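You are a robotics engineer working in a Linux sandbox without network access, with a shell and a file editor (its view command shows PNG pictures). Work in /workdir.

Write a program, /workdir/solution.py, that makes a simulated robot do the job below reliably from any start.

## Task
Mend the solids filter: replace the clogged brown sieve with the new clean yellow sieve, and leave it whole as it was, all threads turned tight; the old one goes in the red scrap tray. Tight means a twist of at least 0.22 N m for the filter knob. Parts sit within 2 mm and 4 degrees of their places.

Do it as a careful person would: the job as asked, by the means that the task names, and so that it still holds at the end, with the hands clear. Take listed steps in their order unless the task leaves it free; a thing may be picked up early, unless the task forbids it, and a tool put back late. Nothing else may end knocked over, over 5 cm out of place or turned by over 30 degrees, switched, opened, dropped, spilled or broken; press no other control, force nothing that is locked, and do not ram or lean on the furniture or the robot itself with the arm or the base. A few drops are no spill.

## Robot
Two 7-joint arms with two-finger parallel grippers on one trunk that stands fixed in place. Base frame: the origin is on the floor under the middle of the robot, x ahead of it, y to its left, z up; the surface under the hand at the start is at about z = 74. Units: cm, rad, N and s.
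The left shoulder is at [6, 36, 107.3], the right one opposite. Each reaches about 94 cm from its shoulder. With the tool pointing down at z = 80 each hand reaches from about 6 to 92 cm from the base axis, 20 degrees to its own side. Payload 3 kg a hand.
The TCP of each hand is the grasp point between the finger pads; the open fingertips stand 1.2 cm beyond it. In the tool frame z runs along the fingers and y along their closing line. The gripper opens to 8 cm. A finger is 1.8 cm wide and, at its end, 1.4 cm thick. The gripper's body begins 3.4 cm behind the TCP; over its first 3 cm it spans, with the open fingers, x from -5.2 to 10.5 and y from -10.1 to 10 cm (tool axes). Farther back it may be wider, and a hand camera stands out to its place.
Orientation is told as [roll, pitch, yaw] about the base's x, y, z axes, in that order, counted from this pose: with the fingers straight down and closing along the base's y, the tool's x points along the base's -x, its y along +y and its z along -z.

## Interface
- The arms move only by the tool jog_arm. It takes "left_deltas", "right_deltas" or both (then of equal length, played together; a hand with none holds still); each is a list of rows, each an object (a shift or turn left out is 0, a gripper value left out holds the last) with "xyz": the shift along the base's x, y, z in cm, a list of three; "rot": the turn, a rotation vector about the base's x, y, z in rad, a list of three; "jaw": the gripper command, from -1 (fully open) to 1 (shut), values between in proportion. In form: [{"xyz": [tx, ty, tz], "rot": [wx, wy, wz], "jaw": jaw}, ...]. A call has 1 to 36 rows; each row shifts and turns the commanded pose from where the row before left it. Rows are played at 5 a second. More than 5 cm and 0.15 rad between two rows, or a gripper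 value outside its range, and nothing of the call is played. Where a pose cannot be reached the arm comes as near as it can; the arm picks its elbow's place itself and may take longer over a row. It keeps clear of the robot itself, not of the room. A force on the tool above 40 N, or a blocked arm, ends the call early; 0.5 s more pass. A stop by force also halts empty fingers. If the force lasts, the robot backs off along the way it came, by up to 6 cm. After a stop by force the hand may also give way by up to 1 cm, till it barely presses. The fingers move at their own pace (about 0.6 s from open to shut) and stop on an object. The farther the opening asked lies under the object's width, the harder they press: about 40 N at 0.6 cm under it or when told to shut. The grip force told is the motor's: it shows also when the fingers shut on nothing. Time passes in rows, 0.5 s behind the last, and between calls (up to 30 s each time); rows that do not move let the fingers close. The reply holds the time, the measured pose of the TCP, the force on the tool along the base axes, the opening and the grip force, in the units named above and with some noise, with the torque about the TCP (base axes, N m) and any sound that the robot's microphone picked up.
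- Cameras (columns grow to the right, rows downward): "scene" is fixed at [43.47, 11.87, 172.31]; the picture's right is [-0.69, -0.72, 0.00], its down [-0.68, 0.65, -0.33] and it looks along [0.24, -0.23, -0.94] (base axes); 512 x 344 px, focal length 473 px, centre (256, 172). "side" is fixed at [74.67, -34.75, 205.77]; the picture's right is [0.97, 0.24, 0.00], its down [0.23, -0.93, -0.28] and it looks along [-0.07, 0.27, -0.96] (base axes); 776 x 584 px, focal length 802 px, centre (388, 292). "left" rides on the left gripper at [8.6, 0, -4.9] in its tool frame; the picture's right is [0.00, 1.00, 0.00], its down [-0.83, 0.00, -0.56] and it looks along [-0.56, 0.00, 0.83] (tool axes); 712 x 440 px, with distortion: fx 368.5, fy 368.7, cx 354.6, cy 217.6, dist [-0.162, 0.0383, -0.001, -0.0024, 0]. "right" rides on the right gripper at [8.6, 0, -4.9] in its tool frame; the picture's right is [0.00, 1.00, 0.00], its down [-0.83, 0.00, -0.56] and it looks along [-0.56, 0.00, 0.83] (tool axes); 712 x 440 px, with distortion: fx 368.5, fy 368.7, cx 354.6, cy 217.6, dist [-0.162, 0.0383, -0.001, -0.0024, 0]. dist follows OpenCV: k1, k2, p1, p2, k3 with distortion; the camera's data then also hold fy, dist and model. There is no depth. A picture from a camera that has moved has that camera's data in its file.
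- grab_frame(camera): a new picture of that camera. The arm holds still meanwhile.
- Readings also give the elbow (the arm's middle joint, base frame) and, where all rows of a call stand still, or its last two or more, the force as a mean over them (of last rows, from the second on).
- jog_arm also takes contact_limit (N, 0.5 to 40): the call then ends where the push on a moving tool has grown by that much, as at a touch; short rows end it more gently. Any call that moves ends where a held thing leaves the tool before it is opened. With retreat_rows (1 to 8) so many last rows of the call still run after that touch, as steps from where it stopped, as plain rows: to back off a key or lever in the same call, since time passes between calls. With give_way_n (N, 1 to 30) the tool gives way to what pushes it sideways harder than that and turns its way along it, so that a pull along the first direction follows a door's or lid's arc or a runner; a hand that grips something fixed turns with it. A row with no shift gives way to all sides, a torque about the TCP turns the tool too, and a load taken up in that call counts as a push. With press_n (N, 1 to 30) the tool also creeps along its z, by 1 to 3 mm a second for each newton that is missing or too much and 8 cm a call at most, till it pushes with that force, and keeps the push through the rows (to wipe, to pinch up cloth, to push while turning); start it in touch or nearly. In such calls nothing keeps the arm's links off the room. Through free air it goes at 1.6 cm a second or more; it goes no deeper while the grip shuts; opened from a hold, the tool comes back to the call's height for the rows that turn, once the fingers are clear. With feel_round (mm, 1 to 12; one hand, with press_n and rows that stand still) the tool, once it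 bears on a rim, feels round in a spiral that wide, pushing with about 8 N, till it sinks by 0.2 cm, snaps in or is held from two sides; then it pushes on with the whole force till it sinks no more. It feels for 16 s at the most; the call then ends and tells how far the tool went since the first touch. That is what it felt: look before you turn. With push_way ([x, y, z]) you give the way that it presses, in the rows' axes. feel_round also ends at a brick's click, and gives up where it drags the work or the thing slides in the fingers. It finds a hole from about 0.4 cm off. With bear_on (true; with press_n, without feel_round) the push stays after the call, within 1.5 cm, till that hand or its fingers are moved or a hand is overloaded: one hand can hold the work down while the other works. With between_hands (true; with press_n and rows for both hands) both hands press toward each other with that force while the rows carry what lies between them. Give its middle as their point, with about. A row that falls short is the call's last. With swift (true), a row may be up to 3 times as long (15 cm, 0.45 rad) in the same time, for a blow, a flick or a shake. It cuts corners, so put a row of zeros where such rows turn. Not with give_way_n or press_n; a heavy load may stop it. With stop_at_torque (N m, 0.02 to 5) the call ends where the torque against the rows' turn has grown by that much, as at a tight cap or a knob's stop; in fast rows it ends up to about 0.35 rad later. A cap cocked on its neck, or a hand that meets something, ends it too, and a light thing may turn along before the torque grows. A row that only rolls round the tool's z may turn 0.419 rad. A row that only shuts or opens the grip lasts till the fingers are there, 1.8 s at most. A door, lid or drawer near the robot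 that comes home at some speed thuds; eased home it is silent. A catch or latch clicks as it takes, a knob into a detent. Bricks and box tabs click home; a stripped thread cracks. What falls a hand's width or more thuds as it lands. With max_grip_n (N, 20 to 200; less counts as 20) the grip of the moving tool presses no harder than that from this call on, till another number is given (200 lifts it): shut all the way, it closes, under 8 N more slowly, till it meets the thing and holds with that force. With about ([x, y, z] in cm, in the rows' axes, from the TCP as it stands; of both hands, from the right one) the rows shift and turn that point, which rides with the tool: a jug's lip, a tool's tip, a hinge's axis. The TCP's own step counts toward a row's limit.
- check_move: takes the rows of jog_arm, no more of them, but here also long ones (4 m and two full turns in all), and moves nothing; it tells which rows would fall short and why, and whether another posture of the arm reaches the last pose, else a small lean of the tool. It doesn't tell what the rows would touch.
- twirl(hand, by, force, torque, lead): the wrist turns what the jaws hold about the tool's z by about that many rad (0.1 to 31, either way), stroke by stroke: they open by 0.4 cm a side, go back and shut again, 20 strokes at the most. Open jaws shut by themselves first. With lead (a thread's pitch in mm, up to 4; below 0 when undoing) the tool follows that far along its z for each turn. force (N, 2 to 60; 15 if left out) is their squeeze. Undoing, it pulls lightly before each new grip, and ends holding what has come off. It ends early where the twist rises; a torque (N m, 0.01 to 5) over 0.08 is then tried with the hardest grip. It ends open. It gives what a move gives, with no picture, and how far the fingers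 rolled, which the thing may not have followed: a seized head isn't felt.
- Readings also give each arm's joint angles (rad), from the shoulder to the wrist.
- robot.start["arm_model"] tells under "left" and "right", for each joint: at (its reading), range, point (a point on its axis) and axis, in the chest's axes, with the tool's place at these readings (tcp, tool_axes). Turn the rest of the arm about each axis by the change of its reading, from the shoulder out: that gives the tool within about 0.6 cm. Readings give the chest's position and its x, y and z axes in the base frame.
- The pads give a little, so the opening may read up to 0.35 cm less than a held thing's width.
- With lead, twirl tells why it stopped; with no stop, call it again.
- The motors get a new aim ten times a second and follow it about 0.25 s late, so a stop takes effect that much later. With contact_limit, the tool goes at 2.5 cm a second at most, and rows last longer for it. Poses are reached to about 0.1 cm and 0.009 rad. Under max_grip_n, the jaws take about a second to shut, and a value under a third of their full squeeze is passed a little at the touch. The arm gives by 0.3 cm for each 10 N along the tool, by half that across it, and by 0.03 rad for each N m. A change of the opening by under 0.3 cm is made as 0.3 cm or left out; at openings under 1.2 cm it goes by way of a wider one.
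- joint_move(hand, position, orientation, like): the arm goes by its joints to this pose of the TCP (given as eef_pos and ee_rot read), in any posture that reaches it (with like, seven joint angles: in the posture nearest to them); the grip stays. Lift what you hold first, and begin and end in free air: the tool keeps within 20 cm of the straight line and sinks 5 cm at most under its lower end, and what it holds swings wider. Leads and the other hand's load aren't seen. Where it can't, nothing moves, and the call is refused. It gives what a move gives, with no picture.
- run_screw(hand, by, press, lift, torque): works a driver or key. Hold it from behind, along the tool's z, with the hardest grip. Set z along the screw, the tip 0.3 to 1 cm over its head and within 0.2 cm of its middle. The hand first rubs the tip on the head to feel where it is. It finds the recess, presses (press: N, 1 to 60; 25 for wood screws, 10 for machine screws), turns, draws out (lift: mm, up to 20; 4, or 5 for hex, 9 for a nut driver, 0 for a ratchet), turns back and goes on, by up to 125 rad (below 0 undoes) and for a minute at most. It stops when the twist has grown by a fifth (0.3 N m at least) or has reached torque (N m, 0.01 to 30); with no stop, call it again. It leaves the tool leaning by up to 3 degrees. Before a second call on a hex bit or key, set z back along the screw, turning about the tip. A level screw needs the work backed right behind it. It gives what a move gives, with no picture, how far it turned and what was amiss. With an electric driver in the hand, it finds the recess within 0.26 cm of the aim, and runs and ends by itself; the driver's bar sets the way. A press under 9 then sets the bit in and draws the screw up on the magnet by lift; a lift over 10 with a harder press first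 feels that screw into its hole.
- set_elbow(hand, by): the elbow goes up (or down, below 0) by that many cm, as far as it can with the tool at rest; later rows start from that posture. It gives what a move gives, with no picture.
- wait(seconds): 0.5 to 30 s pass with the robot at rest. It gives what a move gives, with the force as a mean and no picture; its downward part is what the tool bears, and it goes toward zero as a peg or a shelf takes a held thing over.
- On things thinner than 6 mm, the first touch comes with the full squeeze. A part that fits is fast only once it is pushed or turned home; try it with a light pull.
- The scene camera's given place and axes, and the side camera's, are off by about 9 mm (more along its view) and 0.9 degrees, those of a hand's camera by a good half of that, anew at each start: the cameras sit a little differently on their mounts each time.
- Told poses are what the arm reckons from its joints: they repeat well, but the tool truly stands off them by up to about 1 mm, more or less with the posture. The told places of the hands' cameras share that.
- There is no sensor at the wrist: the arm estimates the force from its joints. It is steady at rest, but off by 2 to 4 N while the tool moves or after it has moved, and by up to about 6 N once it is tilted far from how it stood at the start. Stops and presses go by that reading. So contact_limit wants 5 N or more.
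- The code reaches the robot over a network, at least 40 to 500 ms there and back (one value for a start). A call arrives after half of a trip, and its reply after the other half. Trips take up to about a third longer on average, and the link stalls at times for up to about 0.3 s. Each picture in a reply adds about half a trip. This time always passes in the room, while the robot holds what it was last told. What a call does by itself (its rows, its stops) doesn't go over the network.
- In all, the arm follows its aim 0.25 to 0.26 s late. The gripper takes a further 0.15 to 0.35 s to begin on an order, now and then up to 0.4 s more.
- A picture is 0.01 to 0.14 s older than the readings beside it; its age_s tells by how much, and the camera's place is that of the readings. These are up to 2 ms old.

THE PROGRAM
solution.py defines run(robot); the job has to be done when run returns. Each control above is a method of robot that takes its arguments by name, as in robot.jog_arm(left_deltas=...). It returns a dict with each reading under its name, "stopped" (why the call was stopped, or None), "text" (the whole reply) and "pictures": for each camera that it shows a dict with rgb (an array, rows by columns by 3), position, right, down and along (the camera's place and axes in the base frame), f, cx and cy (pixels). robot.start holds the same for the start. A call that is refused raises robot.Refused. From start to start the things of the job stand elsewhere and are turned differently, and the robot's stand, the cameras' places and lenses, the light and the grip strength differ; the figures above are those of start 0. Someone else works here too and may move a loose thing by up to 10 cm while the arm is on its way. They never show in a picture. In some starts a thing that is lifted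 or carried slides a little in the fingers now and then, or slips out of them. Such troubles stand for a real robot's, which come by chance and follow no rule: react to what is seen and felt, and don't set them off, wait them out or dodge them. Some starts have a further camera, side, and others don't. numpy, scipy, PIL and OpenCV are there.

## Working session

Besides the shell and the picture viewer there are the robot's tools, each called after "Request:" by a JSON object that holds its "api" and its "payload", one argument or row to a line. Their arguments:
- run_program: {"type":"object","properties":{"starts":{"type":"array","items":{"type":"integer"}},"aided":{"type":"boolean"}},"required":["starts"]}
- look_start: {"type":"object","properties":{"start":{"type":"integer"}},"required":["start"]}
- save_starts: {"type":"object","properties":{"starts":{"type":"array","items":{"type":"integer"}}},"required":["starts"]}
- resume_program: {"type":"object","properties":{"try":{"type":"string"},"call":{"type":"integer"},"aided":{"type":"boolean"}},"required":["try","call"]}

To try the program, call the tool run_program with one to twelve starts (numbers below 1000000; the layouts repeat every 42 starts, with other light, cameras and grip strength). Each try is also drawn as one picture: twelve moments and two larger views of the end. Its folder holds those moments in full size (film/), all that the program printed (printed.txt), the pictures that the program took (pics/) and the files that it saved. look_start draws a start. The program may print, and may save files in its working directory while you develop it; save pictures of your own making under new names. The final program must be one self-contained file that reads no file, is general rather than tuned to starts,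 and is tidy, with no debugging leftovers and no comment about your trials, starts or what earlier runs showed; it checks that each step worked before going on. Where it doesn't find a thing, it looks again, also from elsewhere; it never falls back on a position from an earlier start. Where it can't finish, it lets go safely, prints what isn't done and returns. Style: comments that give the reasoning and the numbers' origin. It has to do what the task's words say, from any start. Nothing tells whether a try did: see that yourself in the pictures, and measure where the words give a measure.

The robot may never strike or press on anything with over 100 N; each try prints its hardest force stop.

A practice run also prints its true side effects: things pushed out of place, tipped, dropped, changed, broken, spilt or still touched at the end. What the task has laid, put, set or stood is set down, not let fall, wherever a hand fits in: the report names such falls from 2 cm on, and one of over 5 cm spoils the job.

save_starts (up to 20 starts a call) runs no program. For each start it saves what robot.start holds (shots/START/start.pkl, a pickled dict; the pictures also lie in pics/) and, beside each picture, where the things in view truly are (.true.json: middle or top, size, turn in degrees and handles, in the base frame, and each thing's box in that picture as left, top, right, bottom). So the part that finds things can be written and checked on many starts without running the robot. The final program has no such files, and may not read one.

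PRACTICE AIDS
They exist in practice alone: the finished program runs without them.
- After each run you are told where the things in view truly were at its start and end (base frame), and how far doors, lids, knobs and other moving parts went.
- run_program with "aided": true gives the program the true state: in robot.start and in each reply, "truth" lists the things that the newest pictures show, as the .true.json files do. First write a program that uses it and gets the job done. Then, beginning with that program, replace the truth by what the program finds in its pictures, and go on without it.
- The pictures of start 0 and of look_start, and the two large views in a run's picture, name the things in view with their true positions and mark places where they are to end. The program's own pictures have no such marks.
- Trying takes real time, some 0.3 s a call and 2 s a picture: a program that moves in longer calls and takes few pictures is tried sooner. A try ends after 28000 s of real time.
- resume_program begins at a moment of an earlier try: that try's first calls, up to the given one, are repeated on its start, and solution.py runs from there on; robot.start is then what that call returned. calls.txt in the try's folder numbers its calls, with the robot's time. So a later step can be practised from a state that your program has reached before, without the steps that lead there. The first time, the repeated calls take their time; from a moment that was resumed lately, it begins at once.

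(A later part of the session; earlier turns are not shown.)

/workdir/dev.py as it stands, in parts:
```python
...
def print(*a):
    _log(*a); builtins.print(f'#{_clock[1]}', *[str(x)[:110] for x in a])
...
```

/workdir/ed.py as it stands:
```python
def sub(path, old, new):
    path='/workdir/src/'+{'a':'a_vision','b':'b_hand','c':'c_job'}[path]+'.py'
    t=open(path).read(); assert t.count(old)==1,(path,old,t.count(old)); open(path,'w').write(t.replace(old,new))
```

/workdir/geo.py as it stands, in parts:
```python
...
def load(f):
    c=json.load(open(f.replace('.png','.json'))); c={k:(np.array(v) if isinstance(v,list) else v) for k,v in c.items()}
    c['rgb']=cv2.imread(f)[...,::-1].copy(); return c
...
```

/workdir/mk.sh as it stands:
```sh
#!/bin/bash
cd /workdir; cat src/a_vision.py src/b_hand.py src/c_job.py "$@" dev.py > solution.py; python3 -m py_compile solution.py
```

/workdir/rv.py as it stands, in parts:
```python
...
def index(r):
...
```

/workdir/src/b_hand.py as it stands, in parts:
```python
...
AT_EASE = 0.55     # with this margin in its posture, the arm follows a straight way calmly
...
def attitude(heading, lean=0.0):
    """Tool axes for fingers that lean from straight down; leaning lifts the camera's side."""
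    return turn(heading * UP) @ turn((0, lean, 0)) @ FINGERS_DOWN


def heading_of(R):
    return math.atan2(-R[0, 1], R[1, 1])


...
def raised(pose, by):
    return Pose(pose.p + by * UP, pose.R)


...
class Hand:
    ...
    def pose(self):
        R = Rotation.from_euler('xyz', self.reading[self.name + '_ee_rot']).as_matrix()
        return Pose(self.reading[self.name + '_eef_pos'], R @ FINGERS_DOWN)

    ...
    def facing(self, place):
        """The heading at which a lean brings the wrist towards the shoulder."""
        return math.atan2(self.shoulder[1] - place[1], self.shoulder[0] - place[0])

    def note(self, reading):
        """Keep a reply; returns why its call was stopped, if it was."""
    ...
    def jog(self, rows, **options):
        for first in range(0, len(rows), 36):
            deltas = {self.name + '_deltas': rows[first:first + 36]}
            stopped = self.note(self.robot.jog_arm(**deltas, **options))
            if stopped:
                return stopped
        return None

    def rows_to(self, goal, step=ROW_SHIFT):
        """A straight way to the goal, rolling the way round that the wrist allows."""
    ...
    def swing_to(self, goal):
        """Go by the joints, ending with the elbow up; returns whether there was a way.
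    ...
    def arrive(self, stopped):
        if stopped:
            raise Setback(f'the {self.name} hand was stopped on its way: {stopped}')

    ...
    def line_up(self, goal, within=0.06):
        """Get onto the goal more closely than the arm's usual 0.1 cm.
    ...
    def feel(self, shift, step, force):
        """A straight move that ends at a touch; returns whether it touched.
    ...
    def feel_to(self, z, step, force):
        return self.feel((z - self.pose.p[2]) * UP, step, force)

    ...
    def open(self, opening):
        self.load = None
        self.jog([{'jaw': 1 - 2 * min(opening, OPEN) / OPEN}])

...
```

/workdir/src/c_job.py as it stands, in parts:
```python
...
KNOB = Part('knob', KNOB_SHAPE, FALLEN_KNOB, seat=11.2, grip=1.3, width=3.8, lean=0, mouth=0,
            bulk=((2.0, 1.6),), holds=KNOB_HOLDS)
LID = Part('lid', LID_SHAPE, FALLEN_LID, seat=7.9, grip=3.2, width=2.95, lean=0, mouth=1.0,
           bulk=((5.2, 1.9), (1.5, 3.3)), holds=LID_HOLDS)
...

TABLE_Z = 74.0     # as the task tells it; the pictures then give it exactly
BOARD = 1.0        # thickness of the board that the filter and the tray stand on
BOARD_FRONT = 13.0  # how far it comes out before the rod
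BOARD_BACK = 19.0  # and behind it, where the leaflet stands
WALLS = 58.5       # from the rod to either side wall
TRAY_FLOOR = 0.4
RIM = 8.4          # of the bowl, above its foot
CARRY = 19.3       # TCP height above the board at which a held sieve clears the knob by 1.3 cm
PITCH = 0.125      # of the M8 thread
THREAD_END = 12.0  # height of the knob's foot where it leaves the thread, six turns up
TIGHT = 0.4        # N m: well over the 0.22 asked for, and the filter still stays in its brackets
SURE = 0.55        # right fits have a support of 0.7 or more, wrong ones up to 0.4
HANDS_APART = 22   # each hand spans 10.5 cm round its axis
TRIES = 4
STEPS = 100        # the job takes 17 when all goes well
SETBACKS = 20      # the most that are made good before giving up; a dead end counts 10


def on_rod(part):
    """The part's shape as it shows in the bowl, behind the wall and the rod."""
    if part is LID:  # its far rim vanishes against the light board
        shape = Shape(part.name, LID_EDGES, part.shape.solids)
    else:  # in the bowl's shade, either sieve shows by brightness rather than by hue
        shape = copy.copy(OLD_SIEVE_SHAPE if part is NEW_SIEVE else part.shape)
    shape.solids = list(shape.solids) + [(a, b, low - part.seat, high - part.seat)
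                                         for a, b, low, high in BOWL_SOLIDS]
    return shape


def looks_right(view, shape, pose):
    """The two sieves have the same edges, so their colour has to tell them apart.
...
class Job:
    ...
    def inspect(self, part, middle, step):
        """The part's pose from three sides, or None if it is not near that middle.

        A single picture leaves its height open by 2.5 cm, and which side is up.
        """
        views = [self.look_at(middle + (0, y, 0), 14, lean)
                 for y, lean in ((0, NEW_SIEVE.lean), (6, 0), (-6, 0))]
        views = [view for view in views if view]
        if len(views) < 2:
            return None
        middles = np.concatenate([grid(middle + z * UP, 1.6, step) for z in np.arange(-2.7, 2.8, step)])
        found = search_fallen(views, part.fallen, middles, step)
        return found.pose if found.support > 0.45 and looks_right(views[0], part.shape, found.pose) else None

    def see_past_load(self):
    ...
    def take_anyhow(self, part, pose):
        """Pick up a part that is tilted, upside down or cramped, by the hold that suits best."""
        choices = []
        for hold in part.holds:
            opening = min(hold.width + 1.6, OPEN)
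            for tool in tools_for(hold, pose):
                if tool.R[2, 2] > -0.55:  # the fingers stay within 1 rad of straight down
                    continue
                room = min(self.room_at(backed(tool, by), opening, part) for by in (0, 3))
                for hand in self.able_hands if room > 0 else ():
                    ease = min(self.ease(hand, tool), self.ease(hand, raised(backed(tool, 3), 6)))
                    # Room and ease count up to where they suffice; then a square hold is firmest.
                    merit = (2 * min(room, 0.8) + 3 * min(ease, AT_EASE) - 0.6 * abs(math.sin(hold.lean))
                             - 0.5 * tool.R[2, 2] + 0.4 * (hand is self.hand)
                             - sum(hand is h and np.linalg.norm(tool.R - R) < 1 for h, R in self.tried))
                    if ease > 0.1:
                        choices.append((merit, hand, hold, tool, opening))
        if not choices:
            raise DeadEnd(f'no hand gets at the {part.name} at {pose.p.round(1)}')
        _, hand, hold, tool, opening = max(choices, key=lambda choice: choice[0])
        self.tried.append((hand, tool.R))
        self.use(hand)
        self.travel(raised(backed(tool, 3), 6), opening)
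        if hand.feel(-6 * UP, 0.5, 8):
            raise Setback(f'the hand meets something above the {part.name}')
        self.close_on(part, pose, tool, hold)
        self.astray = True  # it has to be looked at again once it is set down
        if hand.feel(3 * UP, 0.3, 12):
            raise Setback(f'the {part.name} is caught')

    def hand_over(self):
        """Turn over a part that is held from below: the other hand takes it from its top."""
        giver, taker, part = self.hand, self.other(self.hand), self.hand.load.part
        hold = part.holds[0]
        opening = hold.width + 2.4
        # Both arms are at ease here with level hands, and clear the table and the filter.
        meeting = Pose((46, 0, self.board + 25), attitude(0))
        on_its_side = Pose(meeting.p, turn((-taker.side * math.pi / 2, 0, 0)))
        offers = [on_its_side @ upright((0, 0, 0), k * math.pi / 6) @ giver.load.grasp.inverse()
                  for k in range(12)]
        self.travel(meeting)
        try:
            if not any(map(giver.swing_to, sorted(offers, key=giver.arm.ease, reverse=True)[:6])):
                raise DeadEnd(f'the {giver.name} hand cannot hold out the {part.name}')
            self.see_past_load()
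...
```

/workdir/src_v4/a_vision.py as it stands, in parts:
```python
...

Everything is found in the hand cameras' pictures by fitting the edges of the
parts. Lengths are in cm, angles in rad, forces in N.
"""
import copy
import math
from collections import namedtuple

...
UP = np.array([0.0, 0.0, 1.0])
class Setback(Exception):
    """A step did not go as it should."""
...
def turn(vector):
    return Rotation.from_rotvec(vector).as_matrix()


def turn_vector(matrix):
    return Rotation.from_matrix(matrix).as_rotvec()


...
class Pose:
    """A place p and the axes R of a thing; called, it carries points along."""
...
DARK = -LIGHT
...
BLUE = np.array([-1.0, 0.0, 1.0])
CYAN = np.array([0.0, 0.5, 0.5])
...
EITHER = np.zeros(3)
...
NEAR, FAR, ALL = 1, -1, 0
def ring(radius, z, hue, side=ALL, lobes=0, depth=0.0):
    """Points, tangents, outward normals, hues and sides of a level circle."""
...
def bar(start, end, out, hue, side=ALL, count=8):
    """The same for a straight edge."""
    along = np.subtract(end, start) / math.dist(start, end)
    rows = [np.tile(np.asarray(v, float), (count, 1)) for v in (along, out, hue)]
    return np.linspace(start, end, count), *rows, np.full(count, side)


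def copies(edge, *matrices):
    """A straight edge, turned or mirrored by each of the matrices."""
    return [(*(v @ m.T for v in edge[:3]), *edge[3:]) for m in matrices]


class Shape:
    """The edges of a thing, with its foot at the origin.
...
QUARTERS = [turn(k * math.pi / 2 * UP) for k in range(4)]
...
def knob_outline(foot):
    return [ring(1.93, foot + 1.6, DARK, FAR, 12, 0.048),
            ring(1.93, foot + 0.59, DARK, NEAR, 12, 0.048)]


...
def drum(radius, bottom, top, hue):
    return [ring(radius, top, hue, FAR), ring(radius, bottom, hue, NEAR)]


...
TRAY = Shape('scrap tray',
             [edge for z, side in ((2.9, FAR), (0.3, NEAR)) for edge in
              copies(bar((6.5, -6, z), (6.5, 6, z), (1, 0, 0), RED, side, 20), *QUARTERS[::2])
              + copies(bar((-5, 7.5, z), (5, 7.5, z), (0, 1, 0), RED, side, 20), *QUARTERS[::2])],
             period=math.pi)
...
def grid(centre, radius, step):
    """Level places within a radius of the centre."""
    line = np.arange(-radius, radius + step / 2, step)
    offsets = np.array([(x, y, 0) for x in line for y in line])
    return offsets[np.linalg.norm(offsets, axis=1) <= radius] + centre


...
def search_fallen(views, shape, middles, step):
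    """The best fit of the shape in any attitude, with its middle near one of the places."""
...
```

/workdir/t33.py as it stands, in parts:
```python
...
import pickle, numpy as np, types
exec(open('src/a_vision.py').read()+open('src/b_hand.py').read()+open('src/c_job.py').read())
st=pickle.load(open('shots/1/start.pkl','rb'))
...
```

```bash
cd /workdir && cat > e6.py <<'E'
from ed import sub
sub('c', '''        found = search_fallen(views, part.fallen, middles, step)
        return found.pose if found.support > 0.45 and looks_right(views[0], part.shape, found.pose) else None
''', '''        pose, support = search_fallen(views, part.fallen, middles, step)
        plain = support > (0.45 if part is LID else SURE)  # the clear lid shows fewer edges
        on_top = pose(part.fallen.at)[:, 2].min() > self.board - BOARD - 0.35
        return pose if plain and on_top and looks_right(views[0], part.shape, pose) else None
''')
sub('c', '''            raise Setback(f'the {part.name} is caught')
''', '''            raise Setback(f'the {part.name} is caught')
        # Such holds wind up the wrist. High up, the joints can unwind it.
        hand.arrive(hand.jog(hand.rows_to(raised(hand.pose, self.board + SWING - hand.pose.p[2]))))
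        hand.swing_to(Pose(hand.pose.p, attitude(0)))
''')
sub('c', "meeting = Pose((46, 0, self.board + 25), attitude(0))", "meeting = Pose((46, 0, self.board + SWING), attitude(0))")
old=open('src/c_job.py').read()
a=old.index('TABLE_Z = 74.0'); b=old.index('\n\ndef on_rod')
new='''TABLE_Z = 74.0      # as the task tells it; the pictures then give it exactly
BOARD = 1.0         # thickness of the board that the filter and the tray stand on
BOARD_FRONT = 13.0  # how far it comes out before the rod
BOARD_BACK = 19.0   # and behind it, where the leaflet stands
WALLS = 58.5        # from the rod to either side wall
TRAY_FLOOR = 0.4
RIM = 8.4           # of the bowl, above its foot
CARRY = 19.3        # TCP height above the board at which a held sieve clears the knob by 1.3 cm
SWING = 25.0        # the same for a move by the joints, which may sink by 5 cm
HANDS_APART = 22    # each hand spans 10.5 cm round its axis
PITCH = 0.125       # of the M8 thread
THREAD_END = 12.0   # height of the knob's foot where it leaves the thread, six turns up
TIGHT = 0.4         # N m: well over the 0.22 asked for, and the filter still stays in its brackets
SURE = 0.55         # right fits mostly have a support of 0.7 or more, wrong ones up to 0.5
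TRIES = 4
STEPS = 100         # the job takes 17 when all goes well
SETBACKS = 20       # the most that are made good before giving up; a dead end counts 10
'''
open('src/c_job.py','w').write(old[:a]+new+old[b:])
sub('a', '''Everything is found in the hand cameras' pictures by fitting the edges of the
parts. Lengths are in cm, angles in rad, forces in N.
''', '''Everything is found in the hand cameras' pictures by fitting the edges of the
parts. Each step is checked by sight or feel. A part that is moved or slips out
of the fingers is looked for and picked up again, whichever way up it lies.

Lengths are in cm, angles in rad, forces in N.
''')
E
python3 e6.py; cat src/a_vision.py src/b_hand.py src/c_job.py > /tmp/s.py; awk 'length>100{print FILENAME":"FNR": "$0}' src/a_vision.py src/b_hand.py src/c_job.py; python3 - <<'E'
import ast,collections,re
src=open('/tmp/s.py').read(); t=ast.parse(src)
names=set()
for n in ast.walk(t):
    if isinstance(n,(ast.FunctionDef,ast.ClassDef)): names.add(n.name)
    elif isinstance(n,ast.Name) and isinstance(n.ctx,ast.Store): names.add(n.id)
    elif isinstance(n,ast.Attribute) and isinstance(n.ctx,ast.Store): names.add(n.attr)
    elif isinstance(n,ast.alias): names.add(n.asname or n.name)
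print([n for n in names if len(re.findall(r'\b'+n+r'\b',src))<2])
for f in ast.walk(t):
    if isinstance(f,ast.FunctionDef):
        st={n.id for n in ast.walk(f) if isinstance(n,ast.Name) and isinstance(n.ctx,ast.Store)}|{a.arg for a in f.args.args}
        ld={n.id for n in ast.walk(f) if isinstance(n,ast.Name) and isinstance(n.ctx,ast.Load)}
        if st-ld-{'_','self'}: print(f.name,st-ld-{'_','self'})
E
```

```text
src/a_vision.py:181: LID_EDGES = [ring(5.16, 0.67, CYAN, NEAR), ring(1.475, 3.3, EITHER), ring(1.475, 1.85, EITHER, NEAR),
src/a_vision.py:212:                    + [ring(r, z, hue) for r, hue in ((1.475, EITHER), (0.44, DARK)) for z in (1.8, 3.3)],
src/a_vision.py:215:                       drum(4.08, 0.05, 0.29, BLUE) + [ring(3.08, 0.15, -BLUE), ring(1.18, 1.8, CYAN),
src/a_vision.py:216:                                                       ring(0.435, 1.8, -CYAN), ring(0.435, 0, -CYAN)],
src/a_vision.py:290:         patches = cv2.findContours(red.astype(np.uint8), cv2.RETR_EXTERNAL, cv2.CHAIN_APPROX_SIMPLE)[0]
src/a_vision.py:294:             cv2.fillConvexPoly(view.rgb, cv2.convexHull(max(patches, key=cv2.contourArea)), (100, 0, 0))
src/a_vision.py:471:         scores[np.ix_(axes @ axes[k] > 0.8, np.linalg.norm(middles - middles[at], axis=1) < 1.2)] = -9
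src/b_hand.py:80:         self.tool = Pose(np.add(model['tcp'], chest), turn(turn_vector(np.transpose(model['tool_axes']))))
src/b_hand.py:164:         if self.load and (self.opening < self.load.width - 0.6 or 'left the tool' in reading['text']):
src/b_hand.py:187:         axes = [turn(swing * t) @ start.R @ turn(roll * t * UP) for t in np.linspace(0, 1, count + 1)]
src/c_job.py:181:         """Whether fingers and wrist stay off the trunk, the leaflet, the walls and the other hand."""
src/c_job.py:236:                  (0, 0, 2.0 if len(self.stack) > 1 else 0.6, 12.8), (0, 6.5, 1.6, 7.6), (0, -6.5, 1.6, 7.6)]
src/c_job.py:242:         gaps = [np.maximum(np.hypot(x - a, y - b) - radius, z - top).min() for a, b, radius, top in posts]
src/c_job.py:245:             gaps.append(np.maximum(np.abs(np.maximum(abs(u) - 6.3, abs(v) - 7.3)) - 0.3, height - 3).min())
src/c_job.py:260:             if found.support > (0.65 if shape is TRAY else SURE) and looks_right(view, shape, found.pose):
src/c_job.py:302:         stations = [(0, 0, 10), (-1.6 * hand.side, 0, 12), (hand.facing(target) + 0.3 * hand.side, 0, 10),
src/c_job.py:346:         around = [self.filter.p + (x, y, 0) for y in (20, 0, -20, 38, -38) for x in (-4, -19, 11, -33)]
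src/c_job.py:400:         middles = np.concatenate([grid(middle + z * UP, 1.6, step) for z in np.arange(-2.7, 2.8, step)])
src/c_job.py:411:         places = np.concatenate([grid(expected.p + z * UP, 1.0, 0.1) for z in np.arange(-1.3, 0.5, 0.15)])
src/c_job.py:479:                     merit = (2 * min(room, 0.8) + 3 * min(ease, AT_EASE) - 0.6 * abs(math.sin(hold.lean))
src/c_job.py:481:                              - sum(hand is h and np.linalg.norm(tool.R - R) < 1 for h, R in self.tried))
src/c_job.py:684:                 if not hand.feel_to(seat.p[2] + 0.35, 0.35, force) or hand.pose.p[2] < seat.p[2] + 1.5:
src/c_job.py:700:         hand.line_up(Pose((*self.filter.p[:2], foot + KNOB.grip), attitude(heading_of(hand.pose.R))), 0.08)
['__call__', '__matmul__']
tighten {'z'}
```

```bash
cd /workdir && cat > e7.py <<'E'
from ed import sub
sub('a','''LID_EDGES = [ring(5.16, 0.67, CYAN, NEAR), ring(1.475, 3.3, EITHER), ring(1.475, 1.85, EITHER, NEAR),
             ring(0.44, 3.3, DARK)]''','''LID_EDGES = [ring(5.16, 0.67, CYAN, NEAR), ring(1.475, 3.3, EITHER),
             ring(1.475, 1.85, EITHER, NEAR), ring(0.44, 3.3, DARK)]''')
sub('a','''KNOB_SHAPE = Shape('knob', knob_outline(0) + [ring(0.41, 1.6, DARK)],
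             [(0.5''','''KNOB_SHAPE = Shape('knob', knob_outline(0) + [ring(0.41, 1.6, DARK)],
                   [(0.5''')
sub('a','''               [ring(4.08, 0.29, BLUE, FAR), ring(4.08, 0.22, BLUE, NEAR), ring(3.08, 0.26, -BLUE),
                ring(1.18, 1.8, CYAN), ring(0.435, 1.8, -CYAN)]
               + copies(bar((1.5, 0.4, 0.26), (2.8, 0.4, 0.26), (0, 1, 0), BLUE), *QUARTERS)
               + copies(bar((1.5, -0.4, 0.26), (2.8, -0.4, 0.26), (0, -1, 0), BLUE), *QUARTERS),
               [(0.5, 1.15, 0, 1.77)], math.pi / 2)''','''                     [ring(4.08, 0.29, BLUE, FAR), ring(4.08, 0.22, BLUE, NEAR),
                      ring(3.08, 0.26, -BLUE), ring(1.18, 1.8, CYAN), ring(0.435, 1.8, -CYAN)]
                     + spoke_edges(1) + spoke_edges(-1),
                     [(0.5, 1.15, 0, 1.77)], math.pi / 2)''')
sub('a','''def sieve(name, hue, outside):''','''def spoke_edges(side):
    y = 0.4 * side
    return copies(bar((1.5, y, 0.26), (2.8, y, 0.26), (0, side, 0), BLUE), *QUARTERS)


def sieve(name, hue, outside):''')
sub('a','''                   + [ring(r, z, hue) for r, hue in ((1.475, EITHER), (0.44, DARK)) for z in (1.8, 3.3)],''','''                   + [ring(1.475, z, EITHER) for z in (1.8, 3.3)]
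                   + [ring(0.44, z, DARK) for z in (1.8, 3.3)],''')
sub('a','''                      drum(4.08, 0.05, 0.29, BLUE) + [ring(3.08, 0.15, -BLUE), ring(1.18, 1.8, CYAN),
                                                      ring(0.435, 1.8, -CYAN), ring(0.435, 0, -CYAN)],''','''                      drum(4.08, 0.05, 0.29, BLUE)
                      + [ring(3.08, 0.15, -BLUE), ring(1.18, 1.8, CYAN),
                         ring(0.435, 1.8, -CYAN), ring(0.435, 0, -CYAN)],''')
sub('a','''        red = (r - g > 12 + 2 * np.abs(g - b)) & (r > 1.25 * g)
        patches = cv2.findContours(red.astype(np.uint8), cv2.RETR_EXTERNAL,''','''        red = ((r - g > 12 + 2 * np.abs(g - b)) & (r > 1.25 * g)).astype(np.uint8)
        patches = cv2.findContours(red, cv2.RETR_EXTERNAL,''')
sub('a','''            cv2.fillConvexPoly(view.rgb, cv2.convexHull(max(patches, key=cv2.contourArea)), (100, 0, 0))''','''            largest = max(patches, key=cv2.contourArea)
            cv2.fillConvexPoly(view.rgb, cv2.convexHull(largest), (100, 0, 0))''')
sub('a','''        scores[np.ix_(axes @ axes[k] > 0.8, np.linalg.norm(middles - middles[at], axis=1) < 1.2)] = -9
''','''        near = np.linalg.norm(middles - middles[at], axis=1) < 1.2
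        scores[np.ix_(axes @ axes[k] > 0.8, near)] = -np.inf  # the next try is a different one
''')
sub('b','''        self.tool = Pose(np.add(model['tcp'], chest), turn(turn_vector(np.transpose(model['tool_axes']))))''','''        tool_axes = turn(turn_vector(np.transpose(model['tool_axes'])))
        self.tool = Pose(np.add(model['tcp'], chest), tool_axes)''')
sub('b','''        self.reading = reading
        self.knocks += 'leant on' in reading['text'] or 'passed its limit' in reading['text']
        if self.load and (self.opening < self.load.width - 0.6 or 'left the tool' in reading['text']):''','''        self.reading, text = reading, reading['text']
        self.knocks += 'leant on' in text or 'passed its limit' in text
        if self.load and (self.opening < self.load.width - 0.6 or 'left the tool' in text):''')
sub('b','''        axes = [turn(swing * t) @ start.R @ turn(roll * t * UP) for t in np.linspace(0, 1, count + 1)]''','''        axes = [turn(swing * t) @ start.R @ turn(roll * t * UP)
                for t in np.linspace(0, 1, count + 1)]''')
sub('c','''        """Whether fingers and wrist stay off the trunk, the leaflet, the walls and the other hand."""''','''        """Whether fingers and wrist stay off trunk, leaflet, walls and the other hand."""''')
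sub('c','''                 (0, 0, 2.0 if len(self.stack) > 1 else 0.6, 12.8), (0, 6.5, 1.6, 7.6), (0, -6.5, 1.6, 7.6)]''','''                 (0, 0, 2.0 if len(self.stack) > 1 else 0.6, 12.8),
                 (0, 6.5, 1.6, 7.6), (0, -6.5, 1.6, 7.6)]''')
sub('c','''        gaps = [np.maximum(np.hypot(x - a, y - b) - radius, z - top).min() for a, b, radius, top in posts]''','''        gaps = [np.maximum(np.hypot(x - a, y - b) - radius, z - top).min()
                for a, b, radius, top in posts]''')
sub('c','''            gaps.append(np.maximum(np.abs(np.maximum(abs(u) - 6.3, abs(v) - 7.3)) - 0.3, height - 3).min())''','''            beside = np.abs(np.maximum(abs(u) - 6.3, abs(v) - 7.3)) - 0.3
            gaps.append(np.maximum(beside, height - 3).min())''')
sub('c','''            if found.support > (0.65 if shape is TRAY else SURE) and looks_right(view, shape, found.pose):''','''            plain = found.support > (0.65 if shape is TRAY else SURE)
            if plain and looks_right(view, shape, found.pose):''')
sub('c','''        stations = [(0, 0, 10), (-1.6 * hand.side, 0, 12), (hand.facing(target) + 0.3 * hand.side, 0, 10),
''','''        # Heading, lean and distance: turning tells the camera's seat from the filter's place.
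        stations = [(0, 0, 10), (-1.6 * hand.side, 0, 12),
                    (hand.facing(target) + 0.3 * hand.side, 0, 10),
''')
sub('c','''        around = [self.filter.p + (x, y, 0) for y in (20, 0, -20, 38, -38) for x in (-4, -19, 11, -33)]''','''        around = [self.filter.p + (x, y, 0)
                  for y in (20, 0, -20, 38, -38) for x in (-4, -19, 11, -33)]''')
sub('c','''        middles = np.concatenate([grid(middle + z * UP, 1.6, step) for z in np.arange(-2.7, 2.8, step)])
''','''        middles = column(middle, 1.6, step, np.arange(-2.7, 2.8, step))
''')
sub('c','''        places = np.concatenate([grid(expected.p + z * UP, 1.0, 0.1) for z in np.arange(-1.3, 0.5, 0.15)])
''','''        places = column(expected.p, 1.0, 0.1, np.arange(-1.3, 0.5, 0.15))  # it may have slid
''')
sub('a','''    shifts = np.concatenate([grid(z * UP, 1.8, 0.12) for z in np.arange(-2.2, 2.3, 0.14)])
''','''    shifts = column(np.zeros(3), 1.8, 0.12, np.arange(-2.2, 2.3, 0.14))
''')
sub('a','''def scan(view, shape''','''def column(centre, radius, step, heights):
    """Such places at each of the heights above the centre."""
    return np.concatenate([grid(centre + z * UP, radius, step) for z in heights])


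def scan(view, shape''')
sub('c','''                    # Room and ease count up to where they suffice; then a square hold is firmest.
                    merit = (2 * min(room, 0.8) + 3 * min(ease, AT_EASE) - 0.6 * abs(math.sin(hold.lean))
                             - 0.5 * tool.R[2, 2] + 0.4 * (hand is self.hand)
                             - sum(hand is h and np.linalg.norm(tool.R - R) < 1 for h, R in self.tried))
''','''                    repeats = sum(hand is h and np.linalg.norm(tool.R - R) < 1
                                  for h, R in self.tried)
                    # Room and ease count up to where they suffice; then a square hold is firmest.
                    merit = (2 * min(room, 0.8) + 3 * min(ease, AT_EASE)
                             - 0.6 * abs(math.sin(hold.lean)) - 0.5 * tool.R[2, 2]
                             + 0.4 * (hand is self.hand) - repeats)
''')
sub('c','''                if not hand.feel_to(seat.p[2] + 0.35, 0.35, force) or hand.pose.p[2] < seat.p[2] + 1.5:
''','''                held_up = hand.feel_to(seat.p[2] + 0.35, 0.35, force)
                if not held_up or hand.pose.p[2] < seat.p[2] + 1.5:
''')
sub('c','''        hand = self.hand
        hand.line_up(Pose((*self.filter.p[:2], foot + KNOB.grip), attitude(heading_of(hand.pose.R))), 0.08)''','''        R = attitude(heading_of(self.hand.pose.R))
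        self.hand.line_up(Pose((*self.filter.p[:2], foot + KNOB.grip), R), 0.08)''')
sub('c','''            z = hand.pose.p[2]
            stopped = hand.note(''','''            stopped = hand.note(''')
E
python3 e7.py && cat src/a_vision.py src/b_hand.py src/c_job.py > solution.py && python3 -m py_compile solution.py && awk 'length>100' solution.py | wc -l; wc -l solution.py; grep -n -i "truth\|open(\|practice\|start [0-9]\|trial" solution.py | grep -v "hand.open\|empty.open\|def open"; cp -r src src_v5
```

```text
0
1656 solution.py
```

Request:
{"api": "run_program", "payload": {
  "starts": [1000,1001,1002,1003,1004,1005,1006,1007,1008,1009,1010,1011]
}}

```text
start 1000: the program ran to its end; ended at 722 s after 380 calls; force stops 0; side effects: none; picture: runs/031_start1000/film.png
truly, at the start (base frame, cm): clean yellow sieve middle [79.7, 23.9, 77.4], turned -175.0 degrees; blue baffle middle [78.1, -6.5, 83.1], turned -90.0 degrees; clear filter lid middle [78.1, -6.5, 84.5], turned -90.0 degrees; filter knob middle [78.1, -6.5, 87.0], turned -90.0 degrees; clogged brown sieve middle [78.1, -6.5, 79.8], turned -90.0 degrees; filter scrap top [75.6, -30.0, 75.4], turned -90.0 degrees; red scrap tray middle [75.6, -30.0, 76.5], turned -90.0 degrees; solids filter bowl middle [78.1, -6.5, 81.2], turned -90.0 degrees
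truly, at the end (base frame, cm): clean yellow sieve middle [78.1, -6.5, 79.8], turned 148.0 degrees; blue baffle middle [78.2, -6.5, 83.1], turned -91.0 degrees; clear filter lid middle [78.1, -6.5, 84.5], turned -90.0 degrees; filter knob middle [78.1, -6.5, 87.0], turned 10.0 degrees; clogged brown sieve middle [75.6, -30.0, 77.8], turned -108.0 degrees; filter scrap top [75.6, -30.0, 75.4], turned -90.0 degrees
The filter is mended.

start 1001: the program ran to its end; ended at 1050 s after 566 calls; force stops 0; side effects: none; picture: runs/031_start1001/film.png
truly, at the start (base frame, cm): clean yellow sieve middle [64.8, 32.8, 77.4], turned 104.0 degrees; blue baffle middle [68.1, 3.5, 83.1], turned -90.0 degrees; clear filter lid middle [68.1, 3.5, 84.5], turned -90.0 degrees; filter knob middle [68.1, 3.5, 87.0], turned -90.0 degrees; clogged brown sieve middle [68.1, 3.5, 79.8], turned -90.0 degrees; filter scrap top [65.6, -20.0, 75.4], turned -90.0 degrees; red scrap tray middle [65.6, -20.0, 76.5], turned -90.0 degrees; solids filter bowl middle [68.1, 3.5, 81.2], turned -90.0 degrees; work board middle [71.1, 3.5, 74.8], turned -90.0 degrees
truly, at the end (base frame, cm): clean yellow sieve middle [68.1, 3.5, 79.8], turned 50.0 degrees; blue baffle middle [68.1, 3.5, 83.1], turned -91.0 degrees; clear filter lid middle [68.1, 3.5, 84.5], turned -90.0 degrees; filter knob middle [68.1, 3.5, 87.0], turned 90.0 degrees; clogged brown sieve middle [65.6, -20.2, 77.8], turned -108.0 degrees; filter scrap top [65.6, -20.0, 75.4], turned -90.0 degrees
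Setback: the yellow sieve has slipped out of the fingers.
The filter is mended.

start 1002: the program ran to its end; ended at 705 s after 407 calls; force stops 0; side effects: none; picture: runs/031_start1002/film.png
truly, at the start (base frame, cm): clean yellow sieve middle [66.0, 21.8, 77.4], turned 104.0 degrees; blue baffle middle [68.1, -6.5, 83.1], turned -90.0 degrees; clear filter lid middle [68.1, -6.5, 84.5], turned -90.0 degrees; filter knob middle [68.1, -6.5, 87.0], turned -90.0 degrees; clogged brown sieve middle [68.1, -6.5, 79.8], turned -90.0 degrees; filter scrap top [65.6, -30.0, 75.4], turned -90.0 degrees; red scrap tray middle [65.6, -30.0, 76.5], turned -90.0 degrees; solids filter bowl middle [68.1, -6.5, 81.2], turned -90.0 degrees; work board middle [71.1, -6.5, 74.8], turned -90.0 degrees
truly, at the end (base frame, cm): clean yellow sieve middle [68.1, -6.6, 79.8], turned 82.0 degrees; blue baffle middle [68.1, -6.5, 83.1], turned -90.0 degrees; clear filter lid middle [68.1, -6.5, 84.5], turned -78.0 degrees; filter knob middle [68.1, -6.5, 87.0], turned -90.0 degrees; clogged brown sieve middle [65.6, -30.0, 77.8], turned -125.0 degrees; filter scrap top [65.6, -30.0, 75.4], turned -90.0 degrees
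The filter is mended.

start 1003: the program ran to its end; ended at 792 s after 428 calls; force stops 0; side effects: none; picture: runs/031_start1003/film.png
truly, at the start (base frame, cm): clean yellow sieve middle [80.1, 19.2, 77.4], turned -21.0 degrees; blue baffle middle [78.1, -6.5, 83.1], turned -90.0 degrees; clear filter lid middle [78.1, -6.5, 84.5], turned -90.0 degrees; filter knob middle [78.1, -6.5, 87.0], turned -90.0 degrees; clogged brown sieve middle [78.1, -6.5, 79.8], turned -90.0 degrees; filter scrap top [75.6, -30.0, 75.4], turned -90.0 degrees; red scrap tray middle [75.6, -30.0, 76.5], turned -90.0 degrees; solids filter bowl middle [78.1, -6.5, 81.2], turned -90.0 degrees
truly, at the end (base frame, cm): clean yellow sieve middle [78.1, -6.5, 79.8], turned -55.0 degrees; blue baffle middle [78.1, -6.5, 83.1], turned -91.0 degrees; clear filter lid middle [78.2, -6.5, 84.5], turned -93.0 degrees; filter knob middle [78.1, -6.5, 87.0], turned 92.0 degrees; clogged brown sieve middle [75.7, -30.0, 77.8], turned -107.0 degrees; filter scrap top [75.6, -30.0, 75.4], turned -90.0 degrees
Setback: the baffle has slipped out of the fingers.
The filter is mended.

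start 1004: the program ran to its end; ended at 799 s after 393 calls; force stops 0; side effects: none; picture: runs/031_start1004/film.png
truly, at the start (base frame, cm): clean yellow sieve middle [61.9, 20.2, 77.4], turned 64.0 degrees; blue baffle middle [73.1, 3.5, 83.1], turned -90.0 degrees; clear filter lid middle [73.1, 3.5, 84.5], turned -90.0 degrees; filter knob middle [73.1, 3.5, 87.0], turned -90.0 degrees; clogged brown sieve middle [73.1, 3.5, 79.8], turned -90.0 degrees; filter scrap top [70.6, -20.0, 75.4], turned -90.0 degrees; red scrap tray middle [70.6, -20.0, 76.5], turned -90.0 degrees; solids filter bowl middle [73.1, 3.5, 81.2], turned -90.0 degrees
truly, at the end (base frame, cm): clean yellow sieve middle [73.1, 3.4, 79.8], turned 43.0 degrees; blue baffle middle [73.1, 3.4, 83.1], turned -90.0 degrees; clear filter lid middle [73.1, 3.5, 84.5], turned -80.0 degrees; filter knob middle [73.1, 3.5, 87.0], turned 111.0 degrees; clogged brown sieve middle [70.8, -20.1, 77.8], turned -111.0 degrees; filter scrap top [70.6, -20.0, 75.4], turned -90.0 degrees
The filter is mended.

start 1005: the program ran to its end; ended at 684 s after 371 calls; force stops 0; side effects: none; picture: runs/031_start1005/film.png
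truly, at the start (base frame, cm): clean yellow sieve middle [65.3, 14.9, 77.4], turned 161.0 degrees; blue baffle middle [73.1, -6.5, 83.1], turned -90.0 degrees; clear filter lid middle [73.1, -6.5, 84.5], turned -90.0 degrees; filter knob middle [73.1, -6.5, 87.0], turned -90.0 degrees; clogged brown sieve middle [73.1, -6.5, 79.8], turned -90.0 degrees; filter scrap top [70.6, -30.0, 75.4], turned -90.0 degrees; red scrap tray middle [70.6, -30.0, 76.5], turned -90.0 degrees
truly, at the end (base frame, cm): clean yellow sieve middle [73.2, -6.5, 79.8], turned 142.0 degrees; blue baffle middle [73.1, -6.5, 83.1], turned -91.0 degrees; clear filter lid middle [73.1, -6.5, 84.5], turned -91.0 degrees; filter knob middle [73.1, -6.5, 87.0], turned -132.0 degrees; clogged brown sieve middle [70.6, -30.0, 77.8], turned -108.0 degrees; filter scrap top [70.6, -30.0, 75.4], turned -90.0 degrees
The filter is mended.

start 1006: the program ran to its end; ended at 710 s after 384 calls; force stops 0; side effects: none; picture: runs/031_start1006/film.png
truly, at the start (base frame, cm): clean yellow sieve middle [62.7, 21.5, 77.4], turned 106.0 degrees; blue baffle middle [73.1, -6.5, 83.1], turned -90.0 degrees; clear filter lid middle [73.1, -6.5, 84.5], turned -90.0 degrees; filter knob middle [73.1, -6.5, 87.0], turned -90.0 degrees; clogged brown sieve middle [73.1, -6.5, 79.8], turned -90.0 degrees; filter scrap top [70.6, -30.0, 75.4], turned -90.0 degrees; red scrap tray middle [70.6, -30.0, 76.5], turned -90.0 degrees; solids filter bowl middle [73.1, -6.5, 81.2], turned -90.0 degrees
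truly, at the end (base frame, cm): clean yellow sieve middle [73.0, -6.5, 79.8], turned 72.0 degrees; blue baffle middle [73.1, -6.6, 83.1], turned -91.0 degrees; clear filter lid middle [73.1, -6.5, 84.5], turned -90.0 degrees; filter knob middle [73.1, -6.5, 87.0], turned -122.0 degrees; clogged brown sieve middle [70.7, -30.0, 77.8], turned -111.0 degrees; filter scrap top [70.6, -30.0, 75.4], turned -90.0 degrees
The filter is mended.

start 1007: the program ran to its end; ended at 550 s after 352 calls; force stops 0; side effects: none; picture: runs/031_start1007/film.png
truly, at the start (base frame, cm): clean yellow sieve middle [79.2, 27.6, 77.4], turned 28.0 degrees; blue baffle middle [78.1, 3.5, 83.1], turned -90.0 degrees; clear filter lid middle [78.1, 3.5, 84.5], turned -90.0 degrees; filter knob middle [78.1, 3.5, 87.0], turned -90.0 degrees; clogged brown sieve middle [78.1, 3.5, 79.8], turned -90.0 degrees; filter scrap top [75.6, -20.0, 75.4], turned -90.0 degrees; red scrap tray middle [75.6, -20.0, 76.5], turned -90.0 degrees; solids filter bowl middle [78.1, 3.5, 81.2], turned -90.0 degrees; work board middle [81.1, 3.5, 74.8], turned -90.0 degrees
truly, at the end (base frame, cm): clean yellow sieve middle [78.1, 3.4, 79.8], turned 11.0 degrees; blue baffle middle [56.6, 12.4, 74.9], turned -94.0 degrees; clear filter lid middle [56.6, -8.6, 75.6], turned -90.0 degrees; filter knob middle [56.6, 3.4, 74.8], turned -107.0 degrees; clogged brown sieve middle [75.6, -20.1, 77.8], turned -120.0 degrees; filter scrap top [75.6, -20.0, 75.4], turned -90.0 degrees
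Setback: the right hand does not reach [78.   3.4 91.1].
Setback: the right hand does not reach [78.   3.4 90.6].
Setback: the right hand does not reach [78.   3.4 90.6].
Setback: the right hand does not reach [78.   3.4 90.6].
Setback: the right hand does not reach [78.   3.4 90.6].
Setback: the right hand does not reach [78.   3.4 90.6].
Setback: the right hand does not reach [78.   3.4 90.6].
Setback: the right hand does not reach [78.   3.4 90.6].
Setback: the right hand does not reach [78.   3.4 90.6].
Setback: the right hand does not reach [78.   3.4 90.6].
Setback: the right hand does not reach [78.   3.4 90.6].
Setback: the right hand does not reach [78.   3.4 90.6].
Setback: the right hand does not reach [78.   3.4 90.6].
Setback: the right hand does not reach [78.   3.4 90.6].
Setback: the right hand does not reach [78.   3.4 90.6].
Setback: the right hand does not reach [78.   3.4 90.6].
Setback: the right hand does not reach [78.   3.4 90.6].
Setback: the right hand does not reach [78.   3.4 90.6].
Setback: the right hand does not reach [78.   3.4 90.6].
Setback: the right hand does not reach [78.   3.4 90.6].
Not done: the baffle is not fitted; the lid is not fitted; the knob is not fitted; the knob is not tight.

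start 1008: the program ran to its end; ended at 683 s after 391 calls; force stops 0; side effects: none; picture: runs/031_start1008/film.png
truly, at the start (base frame, cm): clean yellow sieve middle [58.2, 18.1, 77.4], turned -152.0 degrees; blue baffle middle [68.1, -1.5, 83.1], turned -90.0 degrees; clear filter lid middle [68.1, -1.5, 84.5], turned -90.0 degrees; filter knob middle [68.1, -1.5, 87.0], turned -90.0 degrees; clogged brown sieve middle [68.1, -1.5, 79.8], turned -90.0 degrees; filter scrap top [65.6, -25.0, 75.4], turned -90.0 degrees; red scrap tray middle [65.6, -25.0, 76.5], turned -90.0 degrees; solids filter bowl middle [68.1, -1.5, 81.2], turned -90.0 degrees; work board middle [71.1, -1.5, 74.8], turned -90.0 degrees
truly, at the end (base frame, cm): clean yellow sieve middle [68.1, -1.6, 79.8], turned -178.0 degrees; blue baffle middle [68.1, -1.5, 83.1], turned -91.0 degrees; clear filter lid middle [68.1, -1.5, 84.5], turned -88.0 degrees; filter knob middle [68.1, -1.5, 87.0], turned -120.0 degrees; clogged brown sieve middle [65.6, -25.0, 77.8], turned -108.0 degrees; filter scrap top [65.6, -25.0, 75.4], turned -90.0 degrees
The filter is mended.

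start 1009: the program ran to its end; ended at 673 s after 377 calls; force stops 0; side effects: none; picture: runs/031_start1009/film.png
truly, at the start (base frame, cm): clean yellow sieve middle [52.9, 14.7, 77.4], turned 58.0 degrees; blue baffle middle [63.1, -1.5, 83.1], turned -90.0 degrees; clear filter lid middle [63.1, -1.5, 84.5], turned -90.0 degrees; filter knob middle [63.1, -1.5, 87.0], turned -90.0 degrees; clogged brown sieve middle [63.1, -1.5, 79.8], turned -90.0 degrees; filter scrap top [60.6, -25.0, 75.4], turned -90.0 degrees; red scrap tray middle [60.6, -25.0, 76.5], turned -90.0 degrees; solids filter bowl middle [63.1, -1.5, 81.2], turned -90.0 degrees; work board middle [66.1, -1.5, 74.8], turned -90.0 degrees
truly, at the end (base frame, cm): clean yellow sieve middle [63.1, -1.6, 79.8], turned 34.0 degrees; blue baffle middle [63.1, -1.5, 83.1], turned -91.0 degrees; clear filter lid middle [63.1, -1.5, 84.5], turned -90.0 degrees; filter knob middle [63.1, -1.5, 87.0], turned -54.0 degrees; clogged brown sieve middle [60.7, -25.0, 77.8], turned -124.0 degrees; filter scrap top [60.6, -25.0, 75.4], turned -90.0 degrees
The filter is mended.

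start 1010: the program ran to its end; ended at 727 s after 372 calls; force stops 0; side effects: none; picture: runs/031_start1010/film.png
truly, at the start (base frame, cm): clean yellow sieve middle [75.7, 30.2, 77.4], turned -90.0 degrees; blue baffle middle [78.1, -1.5, 83.1], turned -90.0 degrees; clear filter lid middle [78.1, -1.5, 84.5], turned -90.0 degrees; filter knob middle [78.1, -1.5, 87.0], turned -90.0 degrees; clogged brown sieve middle [78.1, -1.5, 79.8], turned -90.0 degrees; filter scrap top [75.6, -25.0, 75.4], turned -90.0 degrees
truly, at the end (base frame, cm): clean yellow sieve middle [78.1, -1.6, 79.8], turned -114.0 degrees; blue baffle middle [78.1, -1.5, 83.1], turned -91.0 degrees; clear filter lid middle [78.1, -1.5, 84.5], turned -93.0 degrees; filter knob middle [78.1, -1.5, 87.0], turned 106.0 degrees; clogged brown sieve middle [75.6, -25.0, 77.8], turned -107.0 degrees; filter scrap top [75.6, -25.0, 75.4], turned -90.0 degrees
The filter is mended.

start 1011: the program ran to its end; ended at 768 s after 363 calls; force stops 0; side effects: none; picture: runs/031_start1011/film.png
truly, at the start (base frame, cm): clean yellow sieve middle [74.3, 4.9, 77.4], turned -147.0 degrees; blue baffle middle [78.1, -11.5, 83.1], turned -90.0 degrees; clear filter lid middle [78.1, -11.5, 84.5], turned -90.0 degrees; filter knob middle [78.1, -11.5, 87.0], turned -90.0 degrees; clogged brown sieve middle [78.1, -11.5, 79.8], turned -90.0 degrees; filter scrap top [75.6, -35.0, 75.4], turned -90.0 degrees; red scrap tray middle [75.6, -35.0, 76.5], turned -90.0 degrees
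truly, at the end (base frame, cm): clean yellow sieve middle [78.1, -11.5, 79.8], turned -159.0 degrees; blue baffle middle [78.1, -11.5, 83.1], turned -91.0 degrees; clear filter lid middle [78.1, -11.6, 84.5], turned -89.0 degrees; filter knob middle [78.1, -11.5, 87.0], turned -14.0 degrees; clogged brown sieve middle [75.7, -35.0, 77.8], turned -108.0 degrees; filter scrap top [75.6, -35.0, 75.4], turned -90.0 degrees; waiting room door middle [-0.1, 58.2, 104.2], turned to 0.0 degrees (shut 0.0, open 100.0)
truly, parts that move: waiting room door turns from 0 (shut) to 100 (open) degrees: 0 at the start, 0 to 0 on the way, 0 at the end
The filter is mended.
```

```bash
cd /workdir && cp solution.py solution_v5.py && head -75 runs/031_start1007/calls.txt | awk '{print $4}' | tr '\n' ' ' | cut -c1-700; echo; ls runs/031_start1007/pics | head -30 | tr '\n' ' '; ./mk.sh
```

```text
joint_move jog_arm check_move joint_move jog_arm wait grab_frame check_move joint_move jog_arm wait grab_frame check_move joint_move jog_arm wait grab_frame jog_arm joint_move jog_arm check_move joint_move jog_arm wait grab_frame check_move joint_move jog_arm wait grab_frame check_move joint_move jog_arm wait grab_frame check_move joint_move jog_arm wait grab_frame check_move joint_move jog_arm wait grab_frame check_move joint_move jog_arm wait grab_frame check_move jog_arm joint_move jog_arm wait grab_frame jog_arm jog_arm jog_arm jog_arm jog_arm jog_arm jog_arm jog_arm jog_arm jog_arm jog_arm jog_arm jog_arm jog_arm jog_arm jog_arm jog_arm jog_arm jog_arm 

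000_left.json 000_left.png 000_right.json 000_right.png 000_scene.json 000_scene.png 009_right.json 009_right.png 015_right.json 015_right.png 021_right.json 021_right.png 031_left.json 031_left.png 037_left.json 037_left.png 043_left.json 043_left.png 049_left.json 049_left.png 055_left.json 055_left.png 061_left.json 061_left.png 069_left.json 069_left.png 142_left.json 142_left.png 146_left.json 146_left.png 
```

Request:
{"api": "run_program", "payload": {
  "starts": [1007],
  "aided": true
}}

```text
start 1007: the program ran to its end; ended at 772 s after 373 calls; force stops 0; side effects: none; picture: runs/032_start1007/film.png
truly, at the start (base frame, cm): clean yellow sieve middle [79.2, 27.6, 77.4], turned 28.0 degrees; blue baffle middle [78.1, 3.5, 83.1], turned -90.0 degrees; clear filter lid middle [78.1, 3.5, 84.5], turned -90.0 degrees; filter knob middle [78.1, 3.5, 87.0], turned -90.0 degrees; clogged brown sieve middle [78.1, 3.5, 79.8], turned -90.0 degrees; filter scrap top [75.6, -20.0, 75.4], turned -90.0 degrees; red scrap tray middle [75.6, -20.0, 76.5], turned -90.0 degrees; solids filter bowl middle [78.1, 3.5, 81.2], turned -90.0 degrees; work board middle [81.1, 3.5, 74.8], turned -90.0 degrees
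truly, at the end (base frame, cm): clean yellow sieve middle [78.0, 3.5, 79.8], turned 9.0 degrees; blue baffle middle [78.1, 3.5, 83.1], turned -90.0 degrees; clear filter lid middle [78.1, 3.5, 84.5], turned -91.0 degrees; filter knob middle [78.1, 3.5, 87.0], turned 160.0 degrees; clogged brown sieve middle [75.6, -20.0, 77.8], turned -116.0 degrees; filter scrap top [75.6, -20.0, 75.4], turned -90.0 degrees
#373 The filter is mended.
#373 real s 810 sim s 771.4 elbow (np.float64(44.1), 'right', 19)
```

```bash
cd /workdir && python3 - <<'E'
import glob,json,re,numpy as np
for f in sorted(glob.glob('runs/031_start1007/pics/*.json')):
    n=f.split('/')[-1]
    if int(n[:3])<140 or 'true' in n: continue
    j=json.load(open(f)); print(n[:-5],np.round(j['position'],0),end=' | ')
E
echo; sed -n '1,2p;262,266p' runs/031_start1007/calls.txt | cut -c1-200; grep -n "yellow sieve\|take_loose\|locate\|> take_any" runs/032_start1007/log.txt | grep ">  *[a-z_]* \|> take\|> loc" | grep -v -- "->" | cut -c1-80 | tr '\n' ';'
```

```text
142_left [ 48.   4. 100.] | 146_left [48.  4. 82.] | 158_left [70.  4. 98.] | 172_left [ 48.  -9. 100.] | 175_left [48. -9. 84.] | 187_left [69.  4. 98.] | 202_left [ 48. -21. 100.] | 205_left [ 48. -21.  83.] | 219_right [ 64. -20. 101.] | 225_right [ 77.   4. 101.] | 242_right [ 79. -23.  93.] | 254_right [ 73. -18.  98.] | 263_left [77. 25. 98.] | 269_left [82. 31. 92.] | 279_left [ 82.   6. 102.] | 293_left [ 77.   3. 101.] | 299_left [ 47. -21.  95.] | 304_left [ 48. -20.  85.] | 308_left [ 47. -21.  95.] | 314_left [ 58. -15. 110.] | 322_right [ 39. -23.  85.] | 387_right [ 48.  13. 100.] | 390_right [48. 13. 83.] | 
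1 5.4 s joint_move
2 6.5 s jog_arm
262 427.5 s grab_frame
263 428.2 s check_move
264 429.8 s jog_arm
265 431.1 s wait
266 431.4 s grab_frame
130: 307.4 #187  > locate scrap tray;158: 355.6 #216   > locate brown sieve 0.58;166: 369.2 #225  > take_loose yellow sieve;167: 369.2 #225   > locate yellow sieve 0.58;192: 423.7 #258  > take_loose baffle;193: 423.7 #258   > locate baffle 0;216: 472.8 #289  > take_loose lid;217: 472.8 #289   > locate lid 0;240: 519.2 #321  > take_loose knob;241: 519.2 #321   > locate knob 0;
```

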